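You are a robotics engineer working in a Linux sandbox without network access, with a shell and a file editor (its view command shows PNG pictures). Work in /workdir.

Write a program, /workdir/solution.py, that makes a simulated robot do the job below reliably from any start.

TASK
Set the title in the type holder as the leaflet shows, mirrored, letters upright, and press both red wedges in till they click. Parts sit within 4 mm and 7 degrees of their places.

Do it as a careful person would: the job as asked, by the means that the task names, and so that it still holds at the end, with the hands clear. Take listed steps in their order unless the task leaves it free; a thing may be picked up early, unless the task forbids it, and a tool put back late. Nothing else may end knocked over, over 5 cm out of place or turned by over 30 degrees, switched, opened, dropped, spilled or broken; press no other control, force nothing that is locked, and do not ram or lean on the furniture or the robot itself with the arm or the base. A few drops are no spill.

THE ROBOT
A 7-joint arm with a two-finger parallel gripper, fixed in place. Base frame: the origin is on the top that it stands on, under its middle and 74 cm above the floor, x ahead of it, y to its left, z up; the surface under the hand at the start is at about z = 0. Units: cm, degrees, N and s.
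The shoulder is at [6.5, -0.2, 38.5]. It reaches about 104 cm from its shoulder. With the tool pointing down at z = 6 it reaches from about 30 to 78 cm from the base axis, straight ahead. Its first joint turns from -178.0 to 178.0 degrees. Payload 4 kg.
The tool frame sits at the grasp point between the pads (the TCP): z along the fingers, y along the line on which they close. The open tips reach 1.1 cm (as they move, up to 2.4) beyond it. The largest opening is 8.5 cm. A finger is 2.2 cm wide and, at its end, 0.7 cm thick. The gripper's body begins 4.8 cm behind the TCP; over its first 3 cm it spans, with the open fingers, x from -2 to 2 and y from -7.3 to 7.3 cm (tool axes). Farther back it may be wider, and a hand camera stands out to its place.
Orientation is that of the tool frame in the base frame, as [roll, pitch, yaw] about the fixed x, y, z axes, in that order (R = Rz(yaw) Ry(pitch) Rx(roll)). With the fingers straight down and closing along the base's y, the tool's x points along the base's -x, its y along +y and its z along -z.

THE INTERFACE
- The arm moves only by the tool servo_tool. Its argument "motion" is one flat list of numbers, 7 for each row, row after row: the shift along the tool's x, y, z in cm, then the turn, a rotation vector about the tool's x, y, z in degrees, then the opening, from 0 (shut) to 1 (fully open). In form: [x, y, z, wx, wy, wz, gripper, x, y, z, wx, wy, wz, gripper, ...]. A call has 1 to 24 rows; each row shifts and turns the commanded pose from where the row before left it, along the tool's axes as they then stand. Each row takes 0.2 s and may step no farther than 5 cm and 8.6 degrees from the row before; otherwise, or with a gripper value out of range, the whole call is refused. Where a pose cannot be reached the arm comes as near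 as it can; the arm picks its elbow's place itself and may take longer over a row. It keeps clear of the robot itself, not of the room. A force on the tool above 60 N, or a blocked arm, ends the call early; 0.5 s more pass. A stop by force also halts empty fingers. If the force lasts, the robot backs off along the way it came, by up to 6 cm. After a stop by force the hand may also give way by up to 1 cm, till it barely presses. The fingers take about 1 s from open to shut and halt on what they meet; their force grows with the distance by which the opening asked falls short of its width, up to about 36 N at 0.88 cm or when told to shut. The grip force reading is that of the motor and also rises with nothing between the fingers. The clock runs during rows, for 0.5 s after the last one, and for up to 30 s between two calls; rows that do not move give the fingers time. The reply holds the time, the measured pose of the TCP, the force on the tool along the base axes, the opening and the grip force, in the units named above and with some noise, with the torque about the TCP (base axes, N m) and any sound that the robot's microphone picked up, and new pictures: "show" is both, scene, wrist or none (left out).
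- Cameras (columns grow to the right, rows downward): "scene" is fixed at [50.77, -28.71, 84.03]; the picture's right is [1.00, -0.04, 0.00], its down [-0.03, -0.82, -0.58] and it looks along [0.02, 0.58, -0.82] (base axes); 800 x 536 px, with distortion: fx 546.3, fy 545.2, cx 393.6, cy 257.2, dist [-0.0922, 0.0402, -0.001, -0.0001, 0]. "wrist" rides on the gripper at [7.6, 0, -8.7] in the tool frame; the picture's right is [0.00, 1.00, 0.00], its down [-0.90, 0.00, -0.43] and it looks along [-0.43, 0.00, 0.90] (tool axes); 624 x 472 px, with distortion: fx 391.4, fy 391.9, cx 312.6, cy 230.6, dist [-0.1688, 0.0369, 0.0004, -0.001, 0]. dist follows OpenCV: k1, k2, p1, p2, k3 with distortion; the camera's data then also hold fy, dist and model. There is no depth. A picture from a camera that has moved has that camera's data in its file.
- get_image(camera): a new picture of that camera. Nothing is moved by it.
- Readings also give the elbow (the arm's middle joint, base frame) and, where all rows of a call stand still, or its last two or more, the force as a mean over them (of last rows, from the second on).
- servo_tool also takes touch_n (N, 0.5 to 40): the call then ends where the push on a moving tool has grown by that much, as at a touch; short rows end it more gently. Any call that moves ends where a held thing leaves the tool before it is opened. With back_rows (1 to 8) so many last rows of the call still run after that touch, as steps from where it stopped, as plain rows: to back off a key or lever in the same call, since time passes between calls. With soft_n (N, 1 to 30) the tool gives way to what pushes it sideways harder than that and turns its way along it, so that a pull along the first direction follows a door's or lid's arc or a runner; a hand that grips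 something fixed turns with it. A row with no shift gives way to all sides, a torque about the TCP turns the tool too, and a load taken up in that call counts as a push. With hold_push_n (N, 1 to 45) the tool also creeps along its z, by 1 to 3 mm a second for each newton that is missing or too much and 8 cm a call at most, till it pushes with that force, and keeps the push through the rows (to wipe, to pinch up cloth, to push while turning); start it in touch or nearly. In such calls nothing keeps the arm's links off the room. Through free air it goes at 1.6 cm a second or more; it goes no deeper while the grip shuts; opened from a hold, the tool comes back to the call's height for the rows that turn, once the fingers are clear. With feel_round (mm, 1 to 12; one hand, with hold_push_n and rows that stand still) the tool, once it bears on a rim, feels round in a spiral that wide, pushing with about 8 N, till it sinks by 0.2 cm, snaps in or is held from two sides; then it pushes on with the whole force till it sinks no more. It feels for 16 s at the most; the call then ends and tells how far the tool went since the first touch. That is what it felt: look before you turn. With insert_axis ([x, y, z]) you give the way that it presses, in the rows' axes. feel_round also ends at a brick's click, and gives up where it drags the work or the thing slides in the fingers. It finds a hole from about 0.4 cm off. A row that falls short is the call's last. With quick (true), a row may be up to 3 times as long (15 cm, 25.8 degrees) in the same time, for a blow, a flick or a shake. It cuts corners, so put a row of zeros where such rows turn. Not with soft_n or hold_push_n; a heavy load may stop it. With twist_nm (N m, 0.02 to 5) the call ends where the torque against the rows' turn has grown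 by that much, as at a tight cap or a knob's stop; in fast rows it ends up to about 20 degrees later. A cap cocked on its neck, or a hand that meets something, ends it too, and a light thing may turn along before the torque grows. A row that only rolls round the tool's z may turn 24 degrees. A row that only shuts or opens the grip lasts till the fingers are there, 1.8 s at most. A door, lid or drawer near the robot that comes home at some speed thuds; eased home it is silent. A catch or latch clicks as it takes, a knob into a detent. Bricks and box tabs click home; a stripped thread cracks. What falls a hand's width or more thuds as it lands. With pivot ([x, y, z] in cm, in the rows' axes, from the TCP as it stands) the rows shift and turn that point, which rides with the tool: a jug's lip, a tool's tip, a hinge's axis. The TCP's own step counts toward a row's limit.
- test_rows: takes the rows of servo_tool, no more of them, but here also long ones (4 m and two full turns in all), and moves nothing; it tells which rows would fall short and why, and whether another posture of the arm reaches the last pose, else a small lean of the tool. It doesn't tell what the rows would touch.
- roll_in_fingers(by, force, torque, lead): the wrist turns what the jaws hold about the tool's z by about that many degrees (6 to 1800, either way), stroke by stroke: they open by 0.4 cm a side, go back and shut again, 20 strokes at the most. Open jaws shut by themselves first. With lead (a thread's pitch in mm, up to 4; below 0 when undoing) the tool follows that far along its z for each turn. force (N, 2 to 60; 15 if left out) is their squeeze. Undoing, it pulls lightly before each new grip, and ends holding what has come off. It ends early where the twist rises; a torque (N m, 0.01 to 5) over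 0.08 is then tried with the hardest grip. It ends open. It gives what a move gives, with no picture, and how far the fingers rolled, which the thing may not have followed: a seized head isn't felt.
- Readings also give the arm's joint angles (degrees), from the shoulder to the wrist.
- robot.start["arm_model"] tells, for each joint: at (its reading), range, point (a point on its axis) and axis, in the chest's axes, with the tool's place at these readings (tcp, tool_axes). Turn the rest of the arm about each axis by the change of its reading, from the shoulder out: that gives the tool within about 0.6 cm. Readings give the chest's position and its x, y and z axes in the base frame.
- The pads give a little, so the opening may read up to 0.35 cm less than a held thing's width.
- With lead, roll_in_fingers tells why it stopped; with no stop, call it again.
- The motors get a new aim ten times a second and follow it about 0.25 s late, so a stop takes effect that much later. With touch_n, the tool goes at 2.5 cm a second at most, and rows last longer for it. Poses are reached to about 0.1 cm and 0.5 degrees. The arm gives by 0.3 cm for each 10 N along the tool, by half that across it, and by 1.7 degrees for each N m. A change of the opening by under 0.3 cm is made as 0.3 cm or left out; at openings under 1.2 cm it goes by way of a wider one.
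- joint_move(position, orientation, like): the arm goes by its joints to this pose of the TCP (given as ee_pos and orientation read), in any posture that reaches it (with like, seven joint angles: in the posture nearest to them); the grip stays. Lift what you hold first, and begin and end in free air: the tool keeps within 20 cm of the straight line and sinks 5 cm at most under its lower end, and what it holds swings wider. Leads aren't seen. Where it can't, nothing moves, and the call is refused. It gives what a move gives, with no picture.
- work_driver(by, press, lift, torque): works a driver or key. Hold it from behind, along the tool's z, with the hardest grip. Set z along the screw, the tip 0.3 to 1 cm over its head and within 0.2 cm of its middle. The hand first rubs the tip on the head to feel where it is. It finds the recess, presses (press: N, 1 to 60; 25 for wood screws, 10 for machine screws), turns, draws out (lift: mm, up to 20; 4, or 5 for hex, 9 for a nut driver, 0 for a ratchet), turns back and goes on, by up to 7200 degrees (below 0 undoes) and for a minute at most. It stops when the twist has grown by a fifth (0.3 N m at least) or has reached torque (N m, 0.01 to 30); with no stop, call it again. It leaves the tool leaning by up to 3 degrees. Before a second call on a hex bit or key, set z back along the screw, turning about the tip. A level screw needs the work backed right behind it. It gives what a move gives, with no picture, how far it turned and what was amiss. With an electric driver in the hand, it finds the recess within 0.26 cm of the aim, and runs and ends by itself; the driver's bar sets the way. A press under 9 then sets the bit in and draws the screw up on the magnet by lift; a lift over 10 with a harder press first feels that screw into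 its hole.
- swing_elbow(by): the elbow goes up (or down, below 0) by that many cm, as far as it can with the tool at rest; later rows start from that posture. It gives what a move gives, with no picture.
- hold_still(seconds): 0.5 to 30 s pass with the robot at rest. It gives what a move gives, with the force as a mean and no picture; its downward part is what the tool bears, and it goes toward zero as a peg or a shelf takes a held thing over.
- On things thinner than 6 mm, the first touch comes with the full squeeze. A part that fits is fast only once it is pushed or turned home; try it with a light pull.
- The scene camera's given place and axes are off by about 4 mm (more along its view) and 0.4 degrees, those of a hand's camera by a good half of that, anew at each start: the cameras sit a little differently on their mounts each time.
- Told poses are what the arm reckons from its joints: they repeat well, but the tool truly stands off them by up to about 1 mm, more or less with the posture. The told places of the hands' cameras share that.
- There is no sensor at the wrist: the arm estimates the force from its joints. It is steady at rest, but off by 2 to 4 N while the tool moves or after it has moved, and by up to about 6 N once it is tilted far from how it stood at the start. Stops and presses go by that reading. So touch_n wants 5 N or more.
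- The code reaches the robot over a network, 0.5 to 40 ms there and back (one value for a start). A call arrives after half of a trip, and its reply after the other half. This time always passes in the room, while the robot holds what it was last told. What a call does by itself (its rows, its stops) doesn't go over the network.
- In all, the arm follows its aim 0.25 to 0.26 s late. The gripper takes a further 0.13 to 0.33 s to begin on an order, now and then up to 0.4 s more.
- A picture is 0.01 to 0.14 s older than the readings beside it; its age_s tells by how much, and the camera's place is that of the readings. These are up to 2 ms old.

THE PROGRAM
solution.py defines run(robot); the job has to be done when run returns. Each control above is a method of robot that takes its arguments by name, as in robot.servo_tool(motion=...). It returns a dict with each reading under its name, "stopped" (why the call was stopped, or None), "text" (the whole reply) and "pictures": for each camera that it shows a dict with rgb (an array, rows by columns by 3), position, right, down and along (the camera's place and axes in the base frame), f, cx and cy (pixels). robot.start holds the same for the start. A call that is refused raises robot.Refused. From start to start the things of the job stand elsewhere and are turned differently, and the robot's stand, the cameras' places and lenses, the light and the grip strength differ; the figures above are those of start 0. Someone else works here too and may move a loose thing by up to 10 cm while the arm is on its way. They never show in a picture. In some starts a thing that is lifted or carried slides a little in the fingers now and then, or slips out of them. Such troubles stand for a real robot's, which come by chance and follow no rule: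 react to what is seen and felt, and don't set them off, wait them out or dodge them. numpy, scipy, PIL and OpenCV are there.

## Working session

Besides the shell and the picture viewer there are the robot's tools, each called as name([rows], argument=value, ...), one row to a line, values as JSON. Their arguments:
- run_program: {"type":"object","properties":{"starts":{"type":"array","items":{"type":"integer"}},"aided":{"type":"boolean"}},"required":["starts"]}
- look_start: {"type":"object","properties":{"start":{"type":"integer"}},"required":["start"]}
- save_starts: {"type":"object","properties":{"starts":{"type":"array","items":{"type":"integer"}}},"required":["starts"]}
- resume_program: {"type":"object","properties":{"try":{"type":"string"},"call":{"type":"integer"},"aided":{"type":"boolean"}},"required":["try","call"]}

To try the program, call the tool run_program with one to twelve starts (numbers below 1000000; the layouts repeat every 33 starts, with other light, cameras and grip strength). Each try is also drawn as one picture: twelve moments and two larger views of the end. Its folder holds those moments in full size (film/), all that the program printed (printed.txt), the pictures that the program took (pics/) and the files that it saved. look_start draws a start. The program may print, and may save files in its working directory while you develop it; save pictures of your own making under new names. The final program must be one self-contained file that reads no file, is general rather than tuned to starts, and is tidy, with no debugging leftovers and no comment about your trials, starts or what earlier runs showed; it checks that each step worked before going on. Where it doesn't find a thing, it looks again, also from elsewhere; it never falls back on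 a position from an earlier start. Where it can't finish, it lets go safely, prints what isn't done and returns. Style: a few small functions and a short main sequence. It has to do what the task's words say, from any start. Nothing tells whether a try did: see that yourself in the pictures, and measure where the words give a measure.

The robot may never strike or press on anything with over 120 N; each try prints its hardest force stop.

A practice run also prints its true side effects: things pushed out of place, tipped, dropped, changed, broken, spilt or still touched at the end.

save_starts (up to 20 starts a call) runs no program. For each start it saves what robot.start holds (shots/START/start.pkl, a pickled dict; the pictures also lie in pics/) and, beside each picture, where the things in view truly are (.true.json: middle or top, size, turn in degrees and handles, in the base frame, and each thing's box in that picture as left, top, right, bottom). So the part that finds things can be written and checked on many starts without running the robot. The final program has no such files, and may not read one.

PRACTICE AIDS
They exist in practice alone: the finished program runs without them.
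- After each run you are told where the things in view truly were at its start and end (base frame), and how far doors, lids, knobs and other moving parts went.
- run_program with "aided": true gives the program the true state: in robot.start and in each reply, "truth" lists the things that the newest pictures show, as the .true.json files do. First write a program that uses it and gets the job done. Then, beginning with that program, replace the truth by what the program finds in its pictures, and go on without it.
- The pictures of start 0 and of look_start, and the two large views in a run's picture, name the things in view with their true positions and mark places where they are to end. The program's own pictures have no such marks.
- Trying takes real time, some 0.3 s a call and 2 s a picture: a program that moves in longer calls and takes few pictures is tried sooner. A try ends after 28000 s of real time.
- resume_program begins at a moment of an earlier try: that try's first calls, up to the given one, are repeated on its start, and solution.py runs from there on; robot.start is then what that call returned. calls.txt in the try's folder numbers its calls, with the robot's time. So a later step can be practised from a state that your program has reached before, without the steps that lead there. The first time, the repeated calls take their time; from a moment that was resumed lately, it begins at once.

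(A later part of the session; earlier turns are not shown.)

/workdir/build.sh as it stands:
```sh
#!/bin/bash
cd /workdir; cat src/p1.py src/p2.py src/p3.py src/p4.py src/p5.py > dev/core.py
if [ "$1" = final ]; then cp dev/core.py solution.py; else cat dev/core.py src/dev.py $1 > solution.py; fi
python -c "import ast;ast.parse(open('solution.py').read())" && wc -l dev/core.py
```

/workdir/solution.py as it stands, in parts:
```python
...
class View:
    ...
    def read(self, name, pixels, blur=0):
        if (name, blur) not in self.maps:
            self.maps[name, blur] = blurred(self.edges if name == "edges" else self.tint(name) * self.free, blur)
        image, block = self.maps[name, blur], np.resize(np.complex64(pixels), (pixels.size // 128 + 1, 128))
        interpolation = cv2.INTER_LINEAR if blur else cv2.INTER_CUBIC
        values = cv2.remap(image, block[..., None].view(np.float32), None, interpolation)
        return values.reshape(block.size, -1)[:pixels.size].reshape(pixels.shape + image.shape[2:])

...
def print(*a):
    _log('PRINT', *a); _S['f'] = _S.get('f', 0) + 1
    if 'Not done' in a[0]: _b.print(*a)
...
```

```bash
cd /workdir && cat src/p4.py
```

```text
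# ---------------------------------------------------------------- the bench

class Bench:
    """What is known of the things on the table, and moving about among them."""

    def __init__(self, robot):
        self.arm = Arm(robot)
        self.holder, self.leaflet, self.trays, self.red_spots = None, None, [], []
        self.pieces = [Piece(name) for name in [*LINES[0][1], *LINES[1][1], *SPARES]]
        self.busy = self.pieces[0]  # the piece that is being dealt with

    def ground(self):
        """The holder and the trays, as boxes."""
        rest = 8.5 - SLOT_END
        edges = [-6, *sorted(y + side * SLOT_HALF_WIDTH for y, _ in LINES for side in (-1, 1)), 6]
        boxes = [(self.holder @ frame(z=-HOLDER_TOP / 2), (17, 12, 2 * SLOT_FLOOR))]
        boxes += [(self.holder @ frame(y=(near + far) / 2), (17, far - near, HOLDER_TOP))
                  for near, far in zip(edges[::2], edges[1::2])]
        boxes += [(self.holder @ frame(x=side * (8.5 - rest / 2)), (rest, 12, HOLDER_TOP)) for side in (-1, 1)]
        for pose, (x, y) in self.trays:
            boxes.append((pose, (x, y, 2 * TRAY_FLOOR)))
            boxes += [(pose @ frame(x=side * (x + 0.7) / 2), (0.7, y + 1.4, 2 * TRAY_RIM)) for side in (-1, 1)]
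            boxes += [(pose @ frame(y=side * (y + 0.7) / 2), (x + 1.4, 0.7, 2 * TRAY_RIM)) for side in (-1, 1)]
        return boxes

    def support(self, places):
        """Height of what a piece would rest on at these places."""
        heights = np.zeros(len(places))
        for pose, size in self.ground():
            over = (np.abs(apply(inverse(pose), np.c_[places, heights])[:, :2]) < np.divide(size[:2], 2)).all(1)
            heights[over] = np.maximum(heights[over], pose[2, 3] + size[2] / 2)
        return heights

    def tall_things(self):
        """The leaflet with its prop, and the robot's stand, with room to spare."""
        return [(self.leaflet @ frame(z=-9.3, rx=3), (45, 34, 21)), (frame(2.4, 5), (24, 38, 24))]

    def elbow_room(self, stances):
        """How far the forearm, bent or in line with the hand, keeps from the tall things."""
        poses = tool(stances)
        wrist, forearm = forearm_of(poses)
        bones = np.array([wrist - length * way for way in (forearm, poses[:, :3, 2]) for length in (5, 10, 15, 20)])
        return distance(bones, self.tall_things()).min(0) - 5

    def headroom(self, stances, opening=8.5):
        """How far the hand and the forearm keep from the tall things."""
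        hand = distance(apply(tool(stances), hand_points(opening)), self.tall_things()).min(1)
        return np.minimum(hand, self.elbow_room(stances))

    def cramp(self, stances):
        """From 0 to 1, how little room the forearm has to swing."""
        return ramp(-self.elbow_room(stances), -8, 0)

    def low_things(self, piece):
        """The ground and the other pieces."""
        return self.ground() + [(other.pose, other.size) for other in self.pieces if other is not piece and other.known]

    def obstacles(self, piece):
        return self.low_things(piece) + self.tall_things()

    def others(self, piece):
        """Poses of the other pieces whose places are known."""
        return np.reshape([other.pose for other in self.pieces if other is not piece and other.known], (-1, 4, 4))

    def table(self, along, back):
        """Places on the table, so far along the row of trays and so far towards the leaflet from the holder."""
        row = frame(*self.holder[:2, 3], rz=bearing(self.leaflet[:, 0]))
        return frame(*apply(row, grid(along, back, [0])).T)

    def free_spot(self, piece=None):
        """A bare place in easy reach, before or beside the trays and the holder."""
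        places = self.table(np.arange(-42, 43, 2), np.arange(-26, 1, 2))
        room = distance(places[:, :3, 3], self.obstacles(piece) + [(spot, (3, 3, 3)) for spot in self.red_spots])
        stretch = np.maximum(np.abs(apart(places, frame(*SHOULDER)) - 49) - 5, 0)
        return places[np.argmin(stretch - np.minimum(room, 10) + 0.1 * apart(places, self.holder))]

    def on_holder(self, piece):
        return piece.known and self.support(piece.pose[None, :2, 3])[0] > 1 and apart(piece.pose, self.holder) < 10

    def routes(self, goal, piece):
        """Ways to a stance that keep clear of tall things; a held piece goes over as little as it can."""
        start = self.arm.stance
        corners = np.array([start[:2], goal[:2], self.free_spot(piece)[:2, 3]])
        shares = [(a, b, 5 - a - b) for a in range(6) for b in range(6 - a)]
        halfway = plain_stance((bearing(start[:3] - SHOULDER) + bearing(goal[:3] - SHOULDER)) / 2)
        vias = [*np.dot(shares, corners) / 5, halfway[:2]]
        routes = [[goal]] + [[np.r_[via, z, start[3:]], np.r_[via, z, goal[3:]], goal]
                             for via in vias for z in (min(start[2], goal[2]), HIGH)]
        routes.append([np.r_[start[:2], HIGH, start[3:]], np.r_[goal[:2], HIGH, goal[3:]], goal])
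        costs = []
        for route in routes:
            path = in_between([start, *route], 2)
            cost, room = 1 + np.minimum(strain(path), 20) + 2 * self.cramp(path), self.headroom(path)
            if piece:
                cost += 6 * (apart(tool(path)[:, None], self.others(piece)) < 3.5).sum(1)
                cost += 2 * (self.support(path[:, :2]) > 1)
            costs.append(cost[1:].sum() if room.min() >= min(0, room[0], room[-1]) else np.inf)
        return [routes[index] for index in np.argsort(costs)[:6] if np.isfinite(costs[index])]

    def follow(self, route, pace):
        """Goes along a route leg by leg; gives up where the elbow stays swung out towards a tall thing."""
        arm, path = self.arm, in_between([self.arm.stance, *route], pace)
        rows = 6 if np.abs(path[:, 4]).max() > 20 else 14  # a leaning hand swings the elbow out sooner
        for leg in np.array_split(path, len(path) // rows + 1):
            arm.go(*leg, pace=pace)
            if not arm.lift_elbow():
                forearm = np.linspace(forearm_of(arm.pose())[0], arm.reply["elbow"], 8)
                if distance(forearm, self.tall_things()).min() < 13:
                    return False
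        return True

    def travel(self, goal, piece=None):
        """Goes to a stance above the pieces, if need be by way of the arm's plain posture."""
        for unwind in (self.arm.flipped() and not piece, True):
            if unwind:
                with suppress(Trouble):
                    self.arm.unwind(bearing(goal[:3] - SHOULDER))
            route = next(filter(self.arm.can_follow, self.routes(goal, piece)), None)
            if route and self.follow(route, 2.5 if piece else 4.5):
                return
        raise Trouble("there is no way to that place")

    def look_round(self, centre, away, count, lean=0):
        """Views of a place from this many sides, with the camera this far away and at about this lean."""
        ahead = bearing(centre[:3, 3] - SHOULDER)
        stances = grid(*centre[:2, 3, None], [1.5], ahead + np.arange(-135, 136, 15), np.arange(-15, 61, 15))
        stances[:, :3] = apply(tool(stances), -(EYE + away * GAZE)[None])[:, 0]
        stances[:, 2] = np.maximum(stances[:, 2], TRAVEL)
        stances = stances[(self.headroom(stances) > 0) & (strain(stances) < 1.2)]
        if not len(stances):
            raise Trouble("that place is out of sight")
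        eyes = apply(tool(stances), EYE[None])[:, 0]
        cost = 4 * strain(stances) + 8 * self.cramp(stances) + 0.2 * np.abs(stances[:, 4] - lean)
        chosen = [np.argmin(cost + 0.1 * np.abs(stances[:, 3] - ahead))]
        while len(chosen) < count:
            chosen.append(np.argmax(np.linalg.norm(eyes[:, None] - eyes[chosen], axis=2).min(1) - cost))
        self.arm.rise()
        if self.arm.held is None:
            self.arm.opening = 8.5
        views = []
        for stance in sorted(stances[np.unique(chosen)], key=itemgetter(3), reverse=bool(self.arm.twist() > 0)):
            self.travel(stance)
            views.append(self.arm.look())
        return views

    def find_upright(self, views, pieces, centre, radius):
        """Finds the types among these pieces that stand round the centre, by their faces."""
        found = []
        levels = np.unique(np.round(self.support(spots(centre, radius, 0.5)), 1))
        for piece in {piece.name: piece for piece in pieces if piece.name in FACES}.values():
            seeds = np.concatenate([face_seeds(view, piece.name, frame(*centre[:2, 3], level + 1.4), radius)
                                    for view, level in product(views, levels)])
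            seeds = seeds[np.abs(seeds[:, 2, 3] - 1.4 - self.support(seeds[:, :2, 3])) < 0.1]
            scores = likeness(views, piece.name, seeds)[0] if len(seeds) else np.zeros(1)
            for _ in range(12):
                if scores.max() > 0.45:
                    seed = seeds[scores.argmax()]
                    scores[apart(seeds, seed) < 1] = 0
                    found.append((*refit(views, piece, seed), piece))
        for score, pose, kind in sorted(found, key=best, reverse=True):
            twins = [piece for piece in pieces if piece.name == kind.name and not piece.known]
            has_body = match(views, kind.shape, pose[None], 0.7)[0] > 0.24
            if score > 0.75 and has_body and twins and (apart(self.others(None), pose) > 0.9).all():
                self.note(views, min(twins, key=lambda twin: 0 if twin.pose is None else apart(twin.pose, pose)), pose)

    def misfit(self, piece, pose):
        """A penalty for a pose at which the piece would float, or cut into something."""
        points = piece.shape.ends[:, 0]
        room = clearance(apply(pose, np.vstack([points, points / 2])), self.low_things(piece)).min()
        return np.clip(room - 0.2, 0, 0.2) if room > -0.3 else np.inf

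    def find_box(self, views, piece, centre, radius):
        """Finds a piece round the centre by its outline, however it lies."""
        shape, blur, places = piece.shape, 0.15 * views[0].scale(centre), spots(centre, radius, 0.4)
        points = np.c_[places, self.support(places) + 0.8]
        points = points[clearance(points, [(other.pose, other.size + 0.8) for other in self.pieces if other.known]) > 0]
        tint, detail = (np.mean([view.read(name, view.pixels(points), spread * blur) for view in views], 0)
                        for name, spread in ((shape.tint, 1.5), ("detail", 5)))
        points = points[np.argsort(-(tint + 0.2) * detail)[:800]]
        seeds = [turned(points[:, :2], points[:, 2] - 0.8 + piece.height(stand) / 2, np.arange(0, 180, 15), stand)
                 for stand in STANDS[[0, 1, 3]]]
        fits = search(views, shape, np.concatenate(seeds), 0.4, blur, 8)
        for _, pose in fits[:2]:
            for seed in other_sides(pose):
                seed[2, 3] += (piece.height(seed) - piece.height(pose)) / 2
                fits += search(views, shape, seed[None], 0.6, blur, 1)
        level = [pose for _, pose in sorted(fits, key=best, reverse=True)[:3]]
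        fits += [(score - 0.1, pose) for score, pose in tilted_fits(views, shape, level, blur)]
        score, pose = max(((score - self.misfit(piece, pose), pose) for score, pose in fits), key=best)
        if score > 0.4 + 0.25 * shape.vivid:
            self.note(views, piece, pose)

    def note(self, views, piece, pose):
        expected = frame(rz=bearing(self.leaflet[:, 0])) if piece.pose is None else piece.pose
        piece.pose, piece.headed = way_round(views, piece, pose, expected)
        piece.known = True
        piece.trail.append(piece.pose)

    def confirm(self, views, piece, play=0.15):
        """Checks that a piece still lies where it is thought to, and measures it afresh."""
        score, pose = refit(views, piece, piece.pose, play)
        piece.known = bool(score > (0.7 if len(views) == 1 else 0.58) and apart(pose, piece.pose) < 0.7)
        if piece.known:
            piece.pose = pose
        return piece.known

    def survey(self, centre, radius, wanted=()):
        """Looks round a place, checks the pieces that should be there and looks for the wanted ones."""
        views = self.look_round(centre, 2.4 * radius, 3, -15 if radius < 9 else 0)
        for pose, size in find_trays(views, centre, 30):
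            self.trays = [(pose, size) if apart(pose, old[0]) < 11 and size.prod() > 300 else old for old in self.trays]
        if apart(centre, self.holder) < 9:
            self.check_holder(views)
        near = [piece for piece in self.pieces if piece.known and apart(piece.pose, centre) < radius - 1]
        missing = [piece for piece in near if not piece.locked and not self.confirm(views, piece)]
        self.find_upright(views, [piece for piece in self.pieces if not piece.known], centre, radius)
        for piece in [*wanted, *missing]:
            if not piece.known:
                self.find_box(views, piece, centre, radius)
        for piece in missing:
            piece.known = piece.known or self.buried(piece)
        return views

    def buried(self, piece):
        """Whether another piece lies over the place of this one, and may hide it."""
        others = self.others(piece)
        return bool(((apart(others, piece.pose) < 2.8) & (others[:, 2, 3] > piece.pose[2, 3] + 0.7)).any())

    def locate(self, piece):
        """Looks for a piece where it was last, or closely in the trays, then all over the table."""
        places = [(pose, radius) for pose in piece.trail[:-3:-1] for radius in (8, 14)]
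        if piece.name == "wedge":
            places += [(spot, 8) for spot in self.red_spots if (apart(self.others(piece), spot) > 2.5).all()]
        if not piece.trail:
            places += [(pose @ frame(*corner), 8) for pose, _ in self.trays for corner in rectangle(0, 0, 4, 4)]
        last = piece.trail[-1] if piece.trail else self.holder
        sweep = sorted(self.table(range(-40, 41, 20), (-18, 2)), key=lambda spot: apart(spot, last))
        for centre, radius in 2 * (places + [(spot, 15) for spot in sweep]):
            with suppress(Trouble, self.arm.robot.Refused):
                self.survey(centre, radius, [piece])
            if piece.known:
                return
        raise GiveUp(f"the {piece.name} is nowhere to be seen")

    def check_holder(self, views):
        """Measures the holder afresh; where it has been moved, looks for it again."""
        for _ in range(3):
            pose = remeasure(views, HOLDER, self.holder, ((2, 0.1), (0, 0.03)), 1)
            if match(views, HOLDER, pose[None], 0.7, 0)[0] > 0.33:
                return self.move_holder(pose)
            score, pose = find_holder(self.look_round(self.holder, 34, 2, 15), self.holder, 12)
            if score > 0.7:
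                self.move_holder(pose)
            views = self.look_round(self.holder, 22, 3)
        raise Trouble("the holder is nowhere to be seen")

    def move_holder(self, pose):
        for piece in filter(self.on_holder, self.pieces):
            piece.pose = pose @ inverse(self.holder) @ piece.pose
        self.holder = pose

    def overviews(self):
        """The fixed camera's view, again with the arm elsewhere, then the hand camera's from high above."""
        arm, views = self.arm, []
        yield [View(arm.robot.start["pictures"]["scene"])]
        for ahead in (65, 35, 5, -25):
            arm.unwind(ahead)
            arm.go(plain_stance(ahead) + [0, 0, 12, 0, 25])
            views.append(arm.look())
            yield [View(arm.robot.get_image(camera="scene")["pictures"]["scene"])]
        yield views

    def get_bearings(self):
        """Finds the trays, the holder, the leaflet and anything red, and calibrates the hand's camera."""
        for views in self.overviews():
            self.trays = find_trays(views, frame(*SHOULDER), 95)[:2]
            if len(self.trays) == 2:
                score, self.holder = find_holder(views, (self.trays[0][0] + self.trays[1][0]) / 2, 18)
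                sheet, self.leaflet = find_leaflet(views, self.holder, self.trays)
                if score > 0.7 and sheet > 0.45:
                    break
        else:
            raise GiveUp("the holder, the trays and the leaflet were not all found")
        self.red_spots = find_red_spots(views, self.holder)
        self.arm.unwind(bearing(self.holder[:3, 3] - SHOULDER))
        for _ in range(3):
            self.holder = find_holder(self.look_round(self.holder, 34, 1, 15), self.holder, 12)[1]
            views = self.look_round(self.holder, 30, 2, 15) + self.look_round(self.holder, 20, 4)
            score, mount, holder = calibrate(views, self.holder)
            if score > 0.4:
                self.holder, self.arm.mount, self.arm.white = holder, mount, views[0].white
                return
        raise GiveUp("the holder could not be measured")

    def take_stock(self):
        """Looks into both trays for all the pieces, and measures the leaflet from nearer by."""
        views = []
        for pose, _ in list(self.trays):
            views += self.survey(pose, 13, [piece for piece in self.pieces if piece.name not in FACES])
        self.leaflet = remeasure(views, LEAFLET, self.leaflet, ((5, 0.8), (1.5, 0.2)), 0.001)
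```

```bash
cd /workdir && cat src/p5.py
```

```text
# ---------------------------------------------------------------- handling

def approach(stance):
    """The stance above the pieces from which the fingers go in to this one."""
    way = tool(stance)[:3, 2]
    return np.r_[stance[:3] - way * max((stance[2] - TRAVEL) / way[2], 4), stance[3:]]


def grasp_options(piece, goals, axes, skews):
    """(cost, stances, grasp) of grasps at its middle that can take the piece to one of the goals, the best first."""
    options, whims = [], 4 * piece.stays_put() * RANDOM.random(3)  # after failures, other grasps get a chance
    for axis, side, skew in product(axes, (-1, 1), skews):
        across, squared = side * piece.pose[:3, axis], piece.pose.copy()
        closing = frame(rz=bearing(across) + skew)[:3, 0]
        squared[:3, :3] = Rotation.align_vectors(closing, across)[0].as_matrix() @ piece.pose[:3, :3]
        widths = np.array([piece.size[axis], np.abs(closing @ piece.pose[:3, :3]) @ piece.size])
        for lean, (cost, goal) in product(range(-30, 61, 10), goals):
            hand = tool([*squared[:3, 3], bearing(closing) + 90, lean]) @ frame(z=-FINGERTIP)
            grasp = Grasp(inverse(hand) @ squared, inverse(piece.pose) @ hand, None, widths, goal)
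            start, end = stance_of(hand), stance_of(goal @ inverse(grasp.held))
            if abs(across[2]) < 0.72 and abs(goal[2, axis]) < 0.1 and -36 < end[4] < 63:
                stances = np.array([approach(start), start, start + [0, 0, 6, 0, 0], end + [0, 0, 6, 0, 0], end])
                cost += strain(stances).sum() / 2.5 + (abs(lean) + abs(end[4])) / 50 + abs(end[3] - start[3]) / 400
                cost += 3 * abs(across[2]) + abs(skew) / 15
                cost += whims[axis] + 0.2 * max(piece.tries - 2, 0) * RANDOM.random()
                options.append((cost, stances, grasp))
    return sorted((option for option in options if np.isfinite(option[0])), key=best)


def fit_fingers(piece, grasp, obstacles):
    """(worth, grasp) with the fingers set for the firmest hold and the most room, at both ends of the way."""
    shifts = grid(np.arange(-2, 2.01, 0.1), [0], np.arange(-1.6, 1.61, 0.1))
    pad = grid(np.arange(-1.05, 1.1, 0.15), [0], FINGERTIP - np.arange(0.05, 3.5, 0.15))
    area = (np.abs(apply(inverse(grasp.held), pad + shifts[:, None])) < piece.size / 2).all(2).sum(1) * 0.15 ** 2
    shifts, area, fits = shifts[area > 0.2], area[area > 0.2], []
    for extra, cost in ((1.4, 0.15), (0.6, 0.65)):
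        points, room = hand_points(grasp.widths[0], round(grasp.widths[1] + extra, 1)), np.inf
        for pose in (piece.pose @ grasp.hand, grasp.goal @ inverse(grasp.held)):
            near = [box for box in obstacles if distance(apply(pose, points), [box]).min() < 3]
            gaps = clearance(apply(pose, points), near)
            close = points[gaps < max(3, gaps.min() + 0.1)]
            room = np.minimum(room, clearance(apply(pose, close + shifts[:, None]), near).min(1))
        worth = np.minimum(area, 2.2) + 0.3 * np.minimum(room, 0.5) - 12 * np.maximum(0.18 - room, 0)
        worth = np.where(room > 0.02, worth - cost - 0.05 * np.abs(shifts[:, 0]), -np.inf)
        shift = frame(*shifts[worth.argmax()])
        fits.append((worth.max(), grasp._replace(held=inverse(shift) @ grasp.held, hand=grasp.hand @ shift,
                                                 opening=grasp.widths[1] + extra)))
    return max(fits, key=best)


def plan_grasp(bench, piece, goals, axes=(0, 1, 2), skews=(0,)):
    """The best grasp that takes the piece to one of the goals, each a (cost, pose); None if there is none."""
    value, choice = -np.inf, None
    for cost, stances, grasp in grasp_options(piece, goals, axes, skews):
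        if 2.2 - cost > value and bench.headroom(stances, grasp.widths[0]).min() > 0:
            worth, grasp = fit_fingers(piece, grasp, bench.obstacles(piece))
            worth -= 0.5 * bench.cramp(stances).max()
            if worth - cost > value:
                value, choice = worth - cost, grasp
    return choice


def pick(bench, piece, grasp, leeway):
    """Has a last look at the piece, takes it and lifts it."""
    arm = bench.arm
    arm.opening = grasp.opening
    bench.travel(approach(stance_of(piece.pose @ grasp.hand)))
    if not bench.confirm([arm.look()], piece, 0.2) and not piece.stays_put():
        raise Trouble("it is no longer where it was")
    stance = stance_of(piece.pose @ grasp.hand, arm.twist())
    arm.go(approach(stance))
    if arm.go(stance, pace=0.5, touch=8) and arm.stance[2] > stance[2] + 0.4:
        raise Trouble("the fingers met something")
    held = grasp.held.copy()
    held[[0, 2], 3] += (inverse(arm.pose()) @ tool(stance))[[0, 2], 3]
    if not grasp.widths[0] - leeway < arm.grip(0) < grasp.widths[1] + leeway:
        arm.grip(grasp.opening)
        raise Trouble("the fingers did not close on it")
    arm.held, arm.clicked = held, False
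    arm.rise()


def release(arm, piece):
    piece.pose, arm.held = arm.pose() @ arm.held, None
    piece.trail.append(piece.pose)
    arm.grip(arm.reply["grip_width"] + 1.2)
    arm.rise()


def put_down(bench, piece, goals):
    """Sets the held piece down by touch at one of these poses; it is looked at afresh before it is used."""
    arm = bench.arm
    stance = arm.handiest(goals @ inverse(arm.held))
    bench.travel(arm.raised(stance), piece)
    if not arm.go(stance + [0, 0, 1.2, 0, 0], pace=0.5, touch=7):
        arm.go(stance, pace=0.25, touch=6)
    release(arm, piece)
    piece.known = False


def insert(bench, piece, place):
    """Lowers the held piece into its slot, a little short of its place, and slides it up to its neighbour."""
    arm, gap, twist = bench.arm, 0 if piece.name == "wedge" else 0.4, 0

    def stance(x=0, y=0, z=0):
        return stance_of(bench.holder @ frame(x, y, z) @ place @ inverse(arm.held), twist)

    bench.travel(arm.raised(stance(-gap)), piece)
    twist = arm.twist()
    bench.check_holder([arm.look()])
    bench.travel(arm.raised(stance(-gap)), piece)
    if not gap and not arm.go(stance(-0.4, 0, 3.5), stance(-0.4, 0, 1.4), pace=0.5, touch=7):
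        arm.go(stance(0.08, 0, 1.4), stance(0, 0, 1.4), pace=0.15)  # a wedge closes up the line from above the slot
    for x, y in ((0, 0), (0, 0.08), (0, -0.08), (-0.1, 0), (0.1, 0), (-0.1, 0.14), (-0.1, -0.14)):
        if not arm.go(stance(x - gap, y, 1.4), pace=0.5, touch=7):
            arm.go(stance(x - gap, y, 0.06), pace=0.2, touch=6)
        height = arm.stance[2] - stance()[2]
        if height < 0.55:
            break
        arm.go(arm.stance + [0, 0, 0.6, 0, 0])
    else:
        raise Trouble("it does not go into its slot")
    if gap:
        arm.go(stance(0, y, max(height, 0.08)), pace=0.15)
    release(arm, piece)
    piece.pose, view = bench.holder @ place, arm.look()
    bench.check_holder([view])
    bench.confirm([view], piece)


def press(bench, wedge):
    """Presses a wedge down with the shut fingertips, harder and harder, till it clicks."""
    arm = bench.arm
    top = arm.handiest(wedge.pose @ frame(z=wedge.size[2] / 2 + FINGERTIP, rz=(0, 90, 180, 270)) @ frame(rx=180))
    arm.grip(0)
    bench.travel(arm.raised(top + [0, 0, 3, 0, 0]))
    resting = arm.reply["wrist_force"][2]
    arm.go(top - [0, 0, 0.5, 0, 0], pace=0.25, touch=6)
    for _ in range(20):
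        deeper = arm.rows([np.r_[top[:2], arm.stance[2] - 0.2, top[3:]]])  # also undoes the arm's sideways sag
        at_limit = arm.reply["wrist_force"][2] - resting > 50 or arm.stance[2] < top[2] - 0.8
        if arm.clicked or at_limit or arm.send(deeper):
            break
    arm.send(arm.straight(4, -1))
    arm.rise()
    if not arm.clicked:
        raise Trouble("it did not click")


def let_go(bench, piece):
    """After trouble: lifts the hand clear, and sets what it holds on a free spot, back, or right where it is."""
    arm = bench.arm
    for resort in (0, 0, 1, 2, 2):
        with suppress(Trouble, arm.robot.Refused):
            if arm.held is not None and arm.reply["grip_width"] < 0.4:
                piece.pose, arm.held = arm.pose() @ arm.held, None
                piece.trail.append(piece.pose)
            arm.rise()
            if arm.held is not None:
                free = [goal for _, goal in staging(bench, piece, piece.stand()[:1])]
                below = arm.pose() @ arm.held
                below[2, 3] = piece.height(below) / 2
                put_down(bench, piece, (free, [piece.pose], [below])[resort])
            return
    if arm.held is not None:
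        release(arm, piece)


# ---------------------------------------------------------------- the job

def places_of(line):
    """(name, pose in the holder) of each piece of a line; the wedge takes the middle of what is left."""
    y, names = line
    edge, places = SLOT_END, []
    for name in names:
        width, _, height = Piece(name).size
        x = (edge - SLOT_END) / 2 if name == "wedge" else edge - 0.02 - width / 2
        places.append((name, frame(x, y, SLOT_FLOOR + (height - HOLDER_TOP) / 2)))
        edge = x - width / 2
    return places


def sits_at(bench, piece, place):
    if not piece.known or not piece.upright():
        return False
    off = inverse(bench.holder @ place) @ piece.pose
    lined_up = off[0, 0] > np.cos(np.radians(8)) if piece.name in FACES else abs(off[0, 0]) > 0.9
    return np.abs(off[:3, 3]).max() < 0.25 and lined_up


def seated(bench, line):
    """The pieces that sit at the places of a line, up to its first gap."""
    pieces = []
    for name, place in places_of(line):
        there = [piece for piece in bench.pieces if piece.name == name and sits_at(bench, piece, place)]
        if not there:
            break
        pieces.append(there[0])
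    return pieces


def staging(bench, piece, stands):
    """(cost, pose) of ways to set a piece down on a free spot, at best across the arm's reach."""
    spot = bench.free_spot(piece)
    ahead = bearing(spot[:3, 3] - SHOULDER)
    return [(abs(abs(turn) - 90) / 90 * bool(stand),
             spot @ frame(z=piece.height(STANDS[stand]) / 2, rz=ahead + turn) @ STANDS[stand])
            for stand in stands for turn in range(-135, 181, 45)]


def carry(bench, piece, goals, skews=(0,)):
    """Takes a piece to one of these goals; tells whether it could be grasped for that."""
    grasp = plan_grasp(bench, piece, goals, skews=skews)
    if grasp:
        pick(bench, piece, grasp, 0.5)
        put_down(bench, piece, [grasp.goal])
    return bool(grasp)


def set_aside(bench, piece):
    """Moves a piece to a free spot, the right way up if it can; tells whether it could be grasped."""
    stand, flat = piece.stand()
    staged = apart(piece.pose, bench.free_spot(piece)) < 8
    choices = [[0]] if flat and (piece.headed or staged) else []
    choices += [[1, 2, 3, 4]] * (stand == 5) + [[stand]]
    return (any(carry(bench, piece, staging(bench, piece, stands)) for stands in choices)
            or carry(bench, piece, staging(bench, piece, [stand]), skews=(-42, -28, -14, 14, 28, 42)))


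def set_in(bench, piece, place):
    """Takes an upright piece straight to its place; tells whether it could be grasped for that."""
    turns = (0,) if piece.name in FACES else (0, 180)
    goals = [(turn / 360, bench.holder @ place @ frame(rz=turn)) for turn in turns]
    grasp = piece.upright() and plan_grasp(bench, piece, goals, axes=(1,))
    if grasp:
        place = inverse(bench.holder) @ grasp.goal
        pick(bench, piece, grasp, 0.2)
        insert(bench, piece, place)
    return bool(grasp)


def effort(piece, goal):
    """How much it takes to bring a piece to this pose; one that has got lost is dealt with first."""
    return apart(piece.pose, goal) + 20 * (not piece.upright()) if piece.known else 0


def next_move(bench, line):
    """Clears one stray piece off the holder, or brings the line's next piece one step nearer to its place."""
    name, place = places_of(line)[len(seated(bench, line))]
    loose = [piece for piece in bench.pieces if not any(piece in seated(bench, each) for each in LINES)]
    twins = [piece for piece in loose if piece.name == name]
    piece = min(twins, key=lambda twin: effort(twin, bench.holder @ place)) if bench.busy.known else bench.busy
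    bench.busy = piece
    if not piece.known:
        return bench.locate(piece)
    strays = [other for other in loose if other is not piece and bench.on_holder(other)]
    if not strays and set_in(bench, piece, place):
        return
    wanted = strays or [piece]
    movable = [other for other in bench.pieces if other.known and not other.locked and other.name not in SPARES]
    hindering = [other for other in movable if other not in wanted and apart(other.pose, wanted[0].pose) < 4.6]
    hindering.sort(key=lambda other: apart(other.pose, wanted[0].pose))
    for other in sorted(wanted + hindering, key=Piece.stays_put):
        bench.busy = other
        if set_aside(bench, other):
            return bench.locate(other)
    raise Trouble("it cannot be grasped")


def work_on_line(bench, line):
    """Makes the next move on a line, or looks it over and presses its wedge; tells whether it is locked."""
    pieces = seated(bench, line)
    if len(pieces) < len(line[1]):
        next_move(bench, line)
    elif not bench.arm.clicked:
        bench.busy = pieces[-1]
        bench.survey(bench.holder @ frame(y=line[0]), 8.5)
        if seated(bench, line) == pieces:
            press(bench, pieces[-1])
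    else:
        for piece in pieces:
            piece.locked = True
        return True
    return False


def mind_spare(bench, piece):
    """Stands a spare type up again if it has been upset; tells whether it stands as it did."""
    bench.busy = piece
    bench.locate(piece)
    if piece.upright() and piece.pose[:3, 0] @ piece.trail[0][:3, 0] > np.cos(np.radians(20)):
        return True
    if not carry(bench, piece, [(0, piece.trail[0])]) and not set_aside(bench, piece):
        raise Trouble("it cannot be grasped")
    return False


def look_about(bench):
    """Gets to know the bench and what lies on it; tells when that is done."""
    bench.get_bearings()
    bench.take_stock()
    return True


def persevere(bench, step, *subject):
    """Repeats a step till it tells that all is done; after trouble, the piece concerned is looked for afresh."""
    while bench.busy.tries < 30:
        try:
            if step(bench, *subject):
                return
        except (Trouble, bench.arm.robot.Refused) as trouble:
            print(f"{bench.busy.name}: {trouble}")
            bench.busy.known = False
            let_go(bench, bench.busy)
        bench.busy.tries += 1
    raise GiveUp(f"the {bench.busy.name} could not be set")


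def run(robot):
    bench, undone = Bench(robot), [" ".join(names) for _, names in LINES] + ["checking the spare types"]
    try:
        persevere(bench, look_about)
        for line in LINES:
            persevere(bench, work_on_line, line)
            undone.pop(0)
        for piece in bench.pieces:
            if piece.name in SPARES and piece.trail:
                persevere(bench, mind_spare, piece)
    except (GiveUp, Trouble, robot.Refused) as trouble:
        print(f"Not done, as {trouble}:", "; ".join(undone))
    with suppress(Trouble, robot.Refused):
        bench.arm.go(np.r_[bench.arm.stance[:2], max(20, bench.arm.stance[2]), bench.arm.stance[3:]])
```

```bash
cd /workdir && cat dev/g.sh; ls runs | tail -14; dev/g.sh 038_start305 425 520 | cut -c1-220 | head -90
```

```text
#!/bin/bash
# g.sh run t0 t1
awk -v a=$2 -v b=$3 '{t=$0; sub(/^\[ */,"",t); t=t+0; if(t>=a&&t<=b)print}' runs/$1/log.txt | grep -v "can_follow\|RAISED\|refit confirm [^ ]* \(0.[89]\|1\.\)" | sed -E 's/ +/ /g; s/lost: \[[^]]*\]//; s/-?0\.0([],])/0\1/g' | awk '{k=$3" "$4" "$5" "$6; if(k!=p)print; p=k}' | cut -c1-140
037_start293
037_start64
038_start300
038_start301
038_start304
038_start305
038_start307
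038_start309
038_start312
038_start315
038_start320
038_start323
038_start325
038_start327
[ 434 v39] go touch 0.77 above F[-0.8, -1.0, -0.2] 5s
[ 438 v39] go touch 0.78 above F[-0.2, 0.9, 0.5] 5s
[ 441 v39] go touch 0.82 above F[-1.3, -0.4, 0.3] 5s
[ 445 v39] go touch 0.87 above F[0, 1.0, -0.1] 5s
[ 449 v39] go touch 0.74 above F[0, -0.7, -0.4] 5s
[ 452 v39] go touch 0.81 above F[-0.5, -0.2, 0.4] 7s
[ 456 v39] go touch 0.88 above F[0.6, 0.1, 0.2] 4s
[ 457 v39] PRINT wedge: it does not go into its slot
[ 468 v39] put_down wedge (59.03 2.16 1.69 y2 up) 25s
[ 486 v42] note wedge (59.15 2.21 1.70 y-0 up) headed=True fit 1.25 TRUE d[-0.05 -0.01 -0. ] y2 t0 
[ 486 v42] survey [59.03 2.16] r8  38s
[ 486 v42] plan_grasp wedge w1.8+1.4 held[-0.8 0. 2.08] [60. 2. 4. -0. 0.] -> [52. 20. 5. -2. -0.] 
[ 503 v43] pick wedge w1.79 J[ 1 52 -3 86 3 42 -2] 32s
[ 518 v45] insert wedge known=True off[ 0.01 0.05 -0. ] J[ 24 49 1 94 -2 37 -24] 42s
```

```bash
cd /workdir && cat src/dev.py; dev/g.sh 038_start323 840 900 | cut -c1-220 | head -70
```

```text
# ======== development wrapper (not part of the final program) ========
import pickle as _pk, time as _time, traceback as _tb, builtins as _b
np.set_printoptions(suppress=True, linewidth=200, precision=2)
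_L = open('log.txt', 'w'); _S = dict(n=0, bench=None, truth={}, t0=_time.time())
def _log(*a):
    b = _S['bench']
    _b.print('[%4.0f v%d]' % (b.arm.reply['clock'] if b else 0, _S['n']), *a, file=_L, flush=True)
def print(*a):
    _log('PRINT', *a); _S['f'] = _S.get('f', 0) + 1
    if 'Not done' in a[0]: _b.print(*a)
def _ps(p):
    if p is None: return 'None'
    return '(%.2f %.2f %.2f y%.0f up%s)' % (*p[:3, 3], bearing(p[:, 0]), np.round(p[2, :3], 2).tolist() if p[2, 2] < .999 else '')
_N = {'2': 'two', '0': 'zero', '6': 'six'}
def _true(name, p):
    key = {'spacer': 'spacer block', 'wedge': 'locking wedge'}.get(name) or (' %s type' % _N.get(name, name.lower()))
    L = [t for t in _S['bench'].arm.reply.get('truth') or _S.get('last', []) if key in t['name']]
    if not L or p is None: return ''
    t = min(L, key=lambda t: np.linalg.norm(t['centre'] - p[:3, 3]))
    return 'TRUE d%s y%.0f t%d' % (np.array(t['centre']) - p[:3, 3], t['yaw'], t['tilt'])
def _wrap(owner, name, after):
    f = getattr(owner, name) if owner else globals()[name]
    def g(*a, **k):
        t0 = _time.time()
        try: r = f(*a, **k)
        except Trouble as e:
            _log(name, 'RAISED', str(e)[:70]); raise
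        try: m = after(r, *a, **k)
        except _Abort: raise
        except Exception as e: m = 'LOGError %r' % e
        if m is not None: _log(name, m, '%.0fs' % (_time.time() - t0) if _time.time() - t0 > 3 else '')
        return r
    setattr(owner, name, g) if owner else globals().__setitem__(name, g)
def _look(v, arm):
    _S['n'] += 1; v.n = _S['n']; _S['last'] = arm.reply.get('truth') or []
    b = _S['bench']; pic = dict(v.picture); pic['rgb'] = cv2.imencode('.png', pic['rgb'])[1]
    _pk.dump(dict(pic=pic, mount=arm.mount, white=arm.white, tool=arm.pose(), width=arm.reply['grip_width'], held=arm.held, truth=arm.reply.get('truth'),
                  holder=b.holder, leaflet=b.leaflet, trays=b.trays, pieces=[(p.name, p.pose, p.known, p.headed) for p in b.pieces]), open('v%03d.pkl' % v.n, 'wb'))
_wrap(Arm, 'look', _look)
_wrap(Bench, '__init__', lambda r, b, robot: _S.update(bench=b))
_wrap(None, 'find_holder', lambda r, *a: '%.2f %s' % (r[0], _ps(r[1])))
_wrap(None, 'find_leaflet', lambda r, *a: '%.2f %s' % (r[0], _ps(r[1])))
_wrap(None, 'calibrate', lambda r, *a: '%.2f %s %s' % (r[0], r[1][:3, 3], _ps(r[2])))
_wrap(Bench, 'get_bearings', lambda r, b: 'red %s' % [np.round(s[:2, 3]).tolist() for s in b.red_spots])
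_wrap(Bench, 'note', lambda r, b, v, p, pose: '%s %s headed=%s fit %.2f %s' % (p.name, _ps(p.pose), p.headed, match(v, p.shape, p.pose[None], .7)[0], _true(p.name, p.pose)))
_wrap(Bench, 'survey', lambda r, b, c, rad, w=(): '%s r%d lost: %s' % (c[:2, 3], rad, [p.name for p in b.pieces if not p.known]))
def _refit(r, views, piece, pose, play=.15):
    import sys
    who = sys._getframe(2).f_code.co_name
    if who == 'find_upright' or (len(views) > 1 and r[0] > .9 and apart(r[1], pose) < .15): return
    return '%s %s %.2f d%s %.1f %s' % (who, piece.name, r[0], (inverse(pose) @ r[1])[:2, 3], bearing((inverse(pose) @ r[1])[:, 0]), _true(piece.name, r[1]))
_wrap(None, 'refit', _refit)
_ch = Bench.check_holder
def _check(b, views):
    h = b.holder; _ch(b, views); d = inverse(h) @ b.holder; sc = match(views, HOLDER, b.holder[None], .7, 0)[0]
    if sc < .5 or np.abs(d[:2, 3]).max() > .07: _log('holder', '%.2f' % sc, d[:2, 3], '%.2f' % bearing(d[:, 0]))
Bench.check_holder = _check
_mf = Bench.misfit
_fb = Bench.find_box
def _find_box(b, views, piece, centre, radius):
    import sys
    def tr(fr, ev, arg):
        if ev == 'return' and fr.f_code is _fb.__code__: _S['fb'] = (fr.f_locals.get('score'), fr.f_locals.get('pose'))
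    sys.setprofile(tr)
    try: _fb(b, views, piece, centre, radius)
    finally: sys.setprofile(None)
    if not piece.known: _log('nobox', piece.name, '%.2f' % _S['fb'][0], _ps(_S['fb'][1]), _true(piece.name, _S['fb'][1]))
Bench.find_box = _find_box
class _Abort(Exception): pass
_LIMIT = 1500
def _watch(r, arm, *a, **k):
    if arm.reply['clock'] > _LIMIT or _S.get('f', 0) > 30: raise _Abort()
_wrap(Arm, 'go', _watch)
_wrap(Arm, 'unwind', lambda r, arm, a: (_S.update(u=_S.get('u', 0) + 1), round(a))[1])
_wrap(Arm, 'send', lambda r, arm, *a, **k: _S.update(e=min(_S.get('e', 99), arm.reply['elbow'][2])))
_wrap(None, 'plan_grasp', lambda r, b, p, *a, **k: '%s ' % p.name + ('None' if r is None else 'w%.1f+%.1f held%s %s -> %s' % (r.widths[0], r.opening - r.widths[0], r.held[:3, 3], stance_of(p.pose @ r.hand).round(), stance_of(r.goal @ inverse(r.held)).round())))
_wrap(None, 'pick', lambda r, b, p, *g: '%s w%.2f J%s' % (p.name, b.arm.reply['grip_width'], np.round(b.arm.reply['joint angles']).astype(int)))
_wrap(None, 'put_down', lambda r, b, p, g: '%s %s' % (p.name, _ps(p.pose)))
_wrap(None, 'insert', lambda r, b, p, pl: '%s known=%s off%s J%s' % (p.name, p.known, (inverse(b.holder @ pl) @ p.pose)[:3, 3], np.round(b.arm.reply['joint angles']).astype(int)))
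_wrap(None, 'press', lambda r, *a: 'ok')
_wrap(Arm, 'go', lambda r, arm, *s, **k: 'touch %.2f above F%s' % (arm.stance[2] - s[-1][2], arm.reply['wrist_force']) if r else None)
_wrap(Arm, 'can_follow', lambda r, arm, s: None if r else 'NO %s from %s J%s' % (np.round(s).tolist(), arm.stance.round(), arm.reply['joint angles']))
_wrap(Arm, 'send', lambda r, arm, *a, **k: 'heard %s F%s' % (arm.reply['heard'], arm.reply['wrist_force']) if arm.reply.get('heard') else None)
def _lean(r, arm, *a, **k):
    t = arm.reply['text']; h = t.split('hardest')[1][:45].split('\n')[0] if 'hardest' in t else ''
    if 'leant' in t or h != _S.get('h', ''):
        _S['h'] = h
        return 'PRINT LEANT %s %s J%s E%s %s' % (h, arm.stance.round(), arm.reply['joint angles'], arm.reply['elbow'], [l for l in t.split('\n') if 'leant' in l])
    b = _S['bench']
    if b.leaflet is not None:
        w = forearm_of(arm.pose())[0]; d = distance(np.linspace(w, arm.reply['elbow'], 8), b.tall_things()[:1]).min()
        _S['d'] = min(_S.get('d', 99), d)
        if d < 8: return 'NEAR %.1f %s J%s E%s' % (d, arm.stance.round(), np.round(arm.reply['joint angles']), np.round(arm.reply['elbow']))
_wrap(Arm, 'send', _lean)
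_wrap(Bench, 'follow', lambda r, b, *a: None if r else 'NEAR gave up %s J%s' % (b.arm.stance.round(), b.arm.reply['joint angles']))
_run = run
def run(robot):
    try: _run(robot)
    except Exception: _log(_tb.format_exc()); _b.print(_tb.format_exc()[-200:])
    _log('END real %.0fs' % (_time.time() - _S['t0']), _S['bench'].arm.reply['text'].split('hardest')[1:], 'unwinds', _S.get('u'), 'lowest elbow', _S.get('e'), 'nearest %.1f' % _S.get('d', 99))
[ 849 v75] go touch 0.82 above F[0.6, 0.3, 0] 5s
[ 852 v75] go touch 0.97 above F[-0.4, -0.1, 0.3] 5s
[ 856 v75] go touch 0.81 above F[-0.6, 0.1, 0.6] 5s
[ 861 v75] go touch 0.82 above F[-1.2, -0.1, 1.3] 5s
[ 864 v75] go touch 0.83 above F[-0.5, -0.5, 0.9] 5s
[ 868 v75] go touch 0.95 above F[-1.2, -0.5, 1.2] 5s
[ 871 v75] go touch 0.80 above F[-1.1, -0.6, 0.5] 6s
[ 872 v75] PRINT wedge: it does not go into its slot
[ 884 v75] put_down wedge (48.43 32.96 1.76 y-52 up) 27s
[ 898 v78] note wedge (48.45 33.00 1.70 y-53 up) headed=True fit 1.41 TRUE d[-0.15 -0. -0. ] y128 t0 
[ 898 v78] survey [48.43 32.96] r8  28s
[ 898 v78] plan_grasp wedge w1.8+1.4 held[0.8 0. 2.08] [ 48. 34. 4. -53. 0.] -> [ 26. 48. 5. -49. -0.] 
```

```bash
cd /workdir && dev/g.sh 038_start305 370 436 | cut -c1-220; echo; dev/g.sh 038_start305 518 560; echo; dev/g.sh 038_start323 770 850; echo;  dev/g.sh 038_start323 898 980; cat dev/v.py
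```

```text
[ 388 v34] refit confirm S 0.78 d[-0.05 -0.01] -0.1 TRUE d[ 0.03 0.01 -0. ] y178 t0 
[ 388 v34] insert S known=True off[-0.05 -0.01 -0. ] J[ 54 48 24 125 -9 -14 146] 78s
[ 406 v37] note wedge (71.07 49.82 0.70 y24 up[-1.0, 0, 0]) headed=False fit 1.58 TRUE d[0.03 0.08 0. ] y-157 t90 
[ 406 v37] survey [71.35 50.46] r8  40s
[ 406 v37] plan_grasp wedge w1.8+1.4 held[-0.8 0. 2.08] [67. 43. 4. 61. 10.] -> [52. 21. 5. -2. 10.] 
[ 420 v38] pick wedge w1.79 J[ 30 73 -10 38 7 60 21] 30s
[ 434 v39] go touch 0.77 above F[-0.8, -1.0, -0.2] 5s

[ 518 v45] insert wedge known=True off[ 0.01 0.05 -0. ] J[ 24 49 1 94 -2 37 -24] 42s
[ 533 v48] survey [45.73 20.73] r8  30s
[ 542 v48] go touch 0.61 above F[-0.4, -0.5, 2.2] 8s
[ 545 v48] send heard snap F[-1.8, -1.1, 13.8] 3s
[ 546 v48] press ok 36s
[ 546 v48] plan_grasp spacer w1.8+1.4 held[-0. 0. 2.68] [53. 44. 4. 60. -0.] -> [ 41. 26. 5. 178. -0.] 
[ 557 v49] pick spacer w1.79 J[ 37 65 -15 56 16 60 9] 24s

[ 777 v70] pick wedge w1.80 J[ 49 60 -12 80 46 61 42] 32s
[ 792 v70] put_down wedge (48.38 32.93 1.67 y128 up) 38s
[ 812 v73] note wedge (48.52 33.00 1.70 y127 up) headed=True fit 1.37 TRUE d[-0.12 0. -0. ] y-52 t0 
[ 812 v73] survey [48.38 32.93] r8  36s
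[ 812 v73] plan_grasp wedge w1.8+1.4 held[0.8 0. 2.08] [ 49. 32. 4. 127. 0.] -> [ 26. 48. 5. -49. -0.] 
[ 831 v74] pick wedge w1.80 J[ 19 57 -32 86 37 48 63] 34s
[ 849 v75] go touch 0.82 above F[0.6, 0.3, 0] 5s

[ 898 v78] note wedge (48.45 33.00 1.70 y-53 up) headed=True fit 1.41 TRUE d[-0.15 -0. -0. ] y128 t0 
[ 898 v78] survey [48.43 32.96] r8  28s
[ 898 v78] plan_grasp wedge w1.8+1.4 held[0.8 0. 2.08] [ 48. 34. 4. -53. 0.] -> [ 26. 48. 5. -49. -0.] 
[ 918 v79] pick wedge w1.80 J[ 48 52 16 87 -18 43 -77] 35s
[ 935 v81] insert wedge known=True off[-0.04 -0.03 0. ] J[ 77 52 17 90 -21 41 -99] 44s
[ 949 v84] survey [30.58 43.39] r8  27s
[ 959 v84] go touch 0.60 above F[0, 0.4, 1.1] 9s
[ 963 v84] send heard snap F[-0.8, 1.2, 17.5] 3s
[ 964 v84] press ok 46s
[ 976 v87] survey [27.74 17.89] r8  22s
exec(open('dev/core.py').read());exec(open('dev/u.py').read())
ims=[]
for a in sys.argv[1:]:
    run,n,*c=a.split(','); v=ldv(run,int(n)); im=v.picture['rgb'].copy()
    if c:
        p=v.pixels(np.array([[float(x) for x in c]]))[0]; im=cv2.resize(cv2.getRectSubPix(im,(208,157),(p.real,p.imag)),(416,314),interpolation=cv2.INTER_CUBIC)
    else: im=cv2.resize(im,(416,314),interpolation=cv2.INTER_AREA)
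    ims.append(im)
save(ims,3)
```

```bash
cd /workdir && ./build.sh final && awk 'length>120' solution.py | wc -l; python -m pyflakes solution.py 2>&1 | head; grep -n "open(\|pickle\|truth\|imwrite\|start [0-9]" solution.py; python - <<'E'
import ast,re
s=open('/workdir/solution.py').read()
t=ast.parse(s)
names=[n.name for n in ast.walk(t) if isinstance(n,(ast.FunctionDef,ast.ClassDef))]
for n in ast.walk(t):
    if isinstance(n,ast.Name) and isinstance(n.ctx,ast.Store): names.append(n.id)
    if isinstance(n,ast.Attribute) and isinstance(n.ctx,ast.Store): names.append(n.attr)
print([n for n in set(names) if len(re.findall(r'\b%s\b'%n,s))<2])
E
```

```text
1353 dev/core.py
0
python3.13: No module named pyflakes
[]
```

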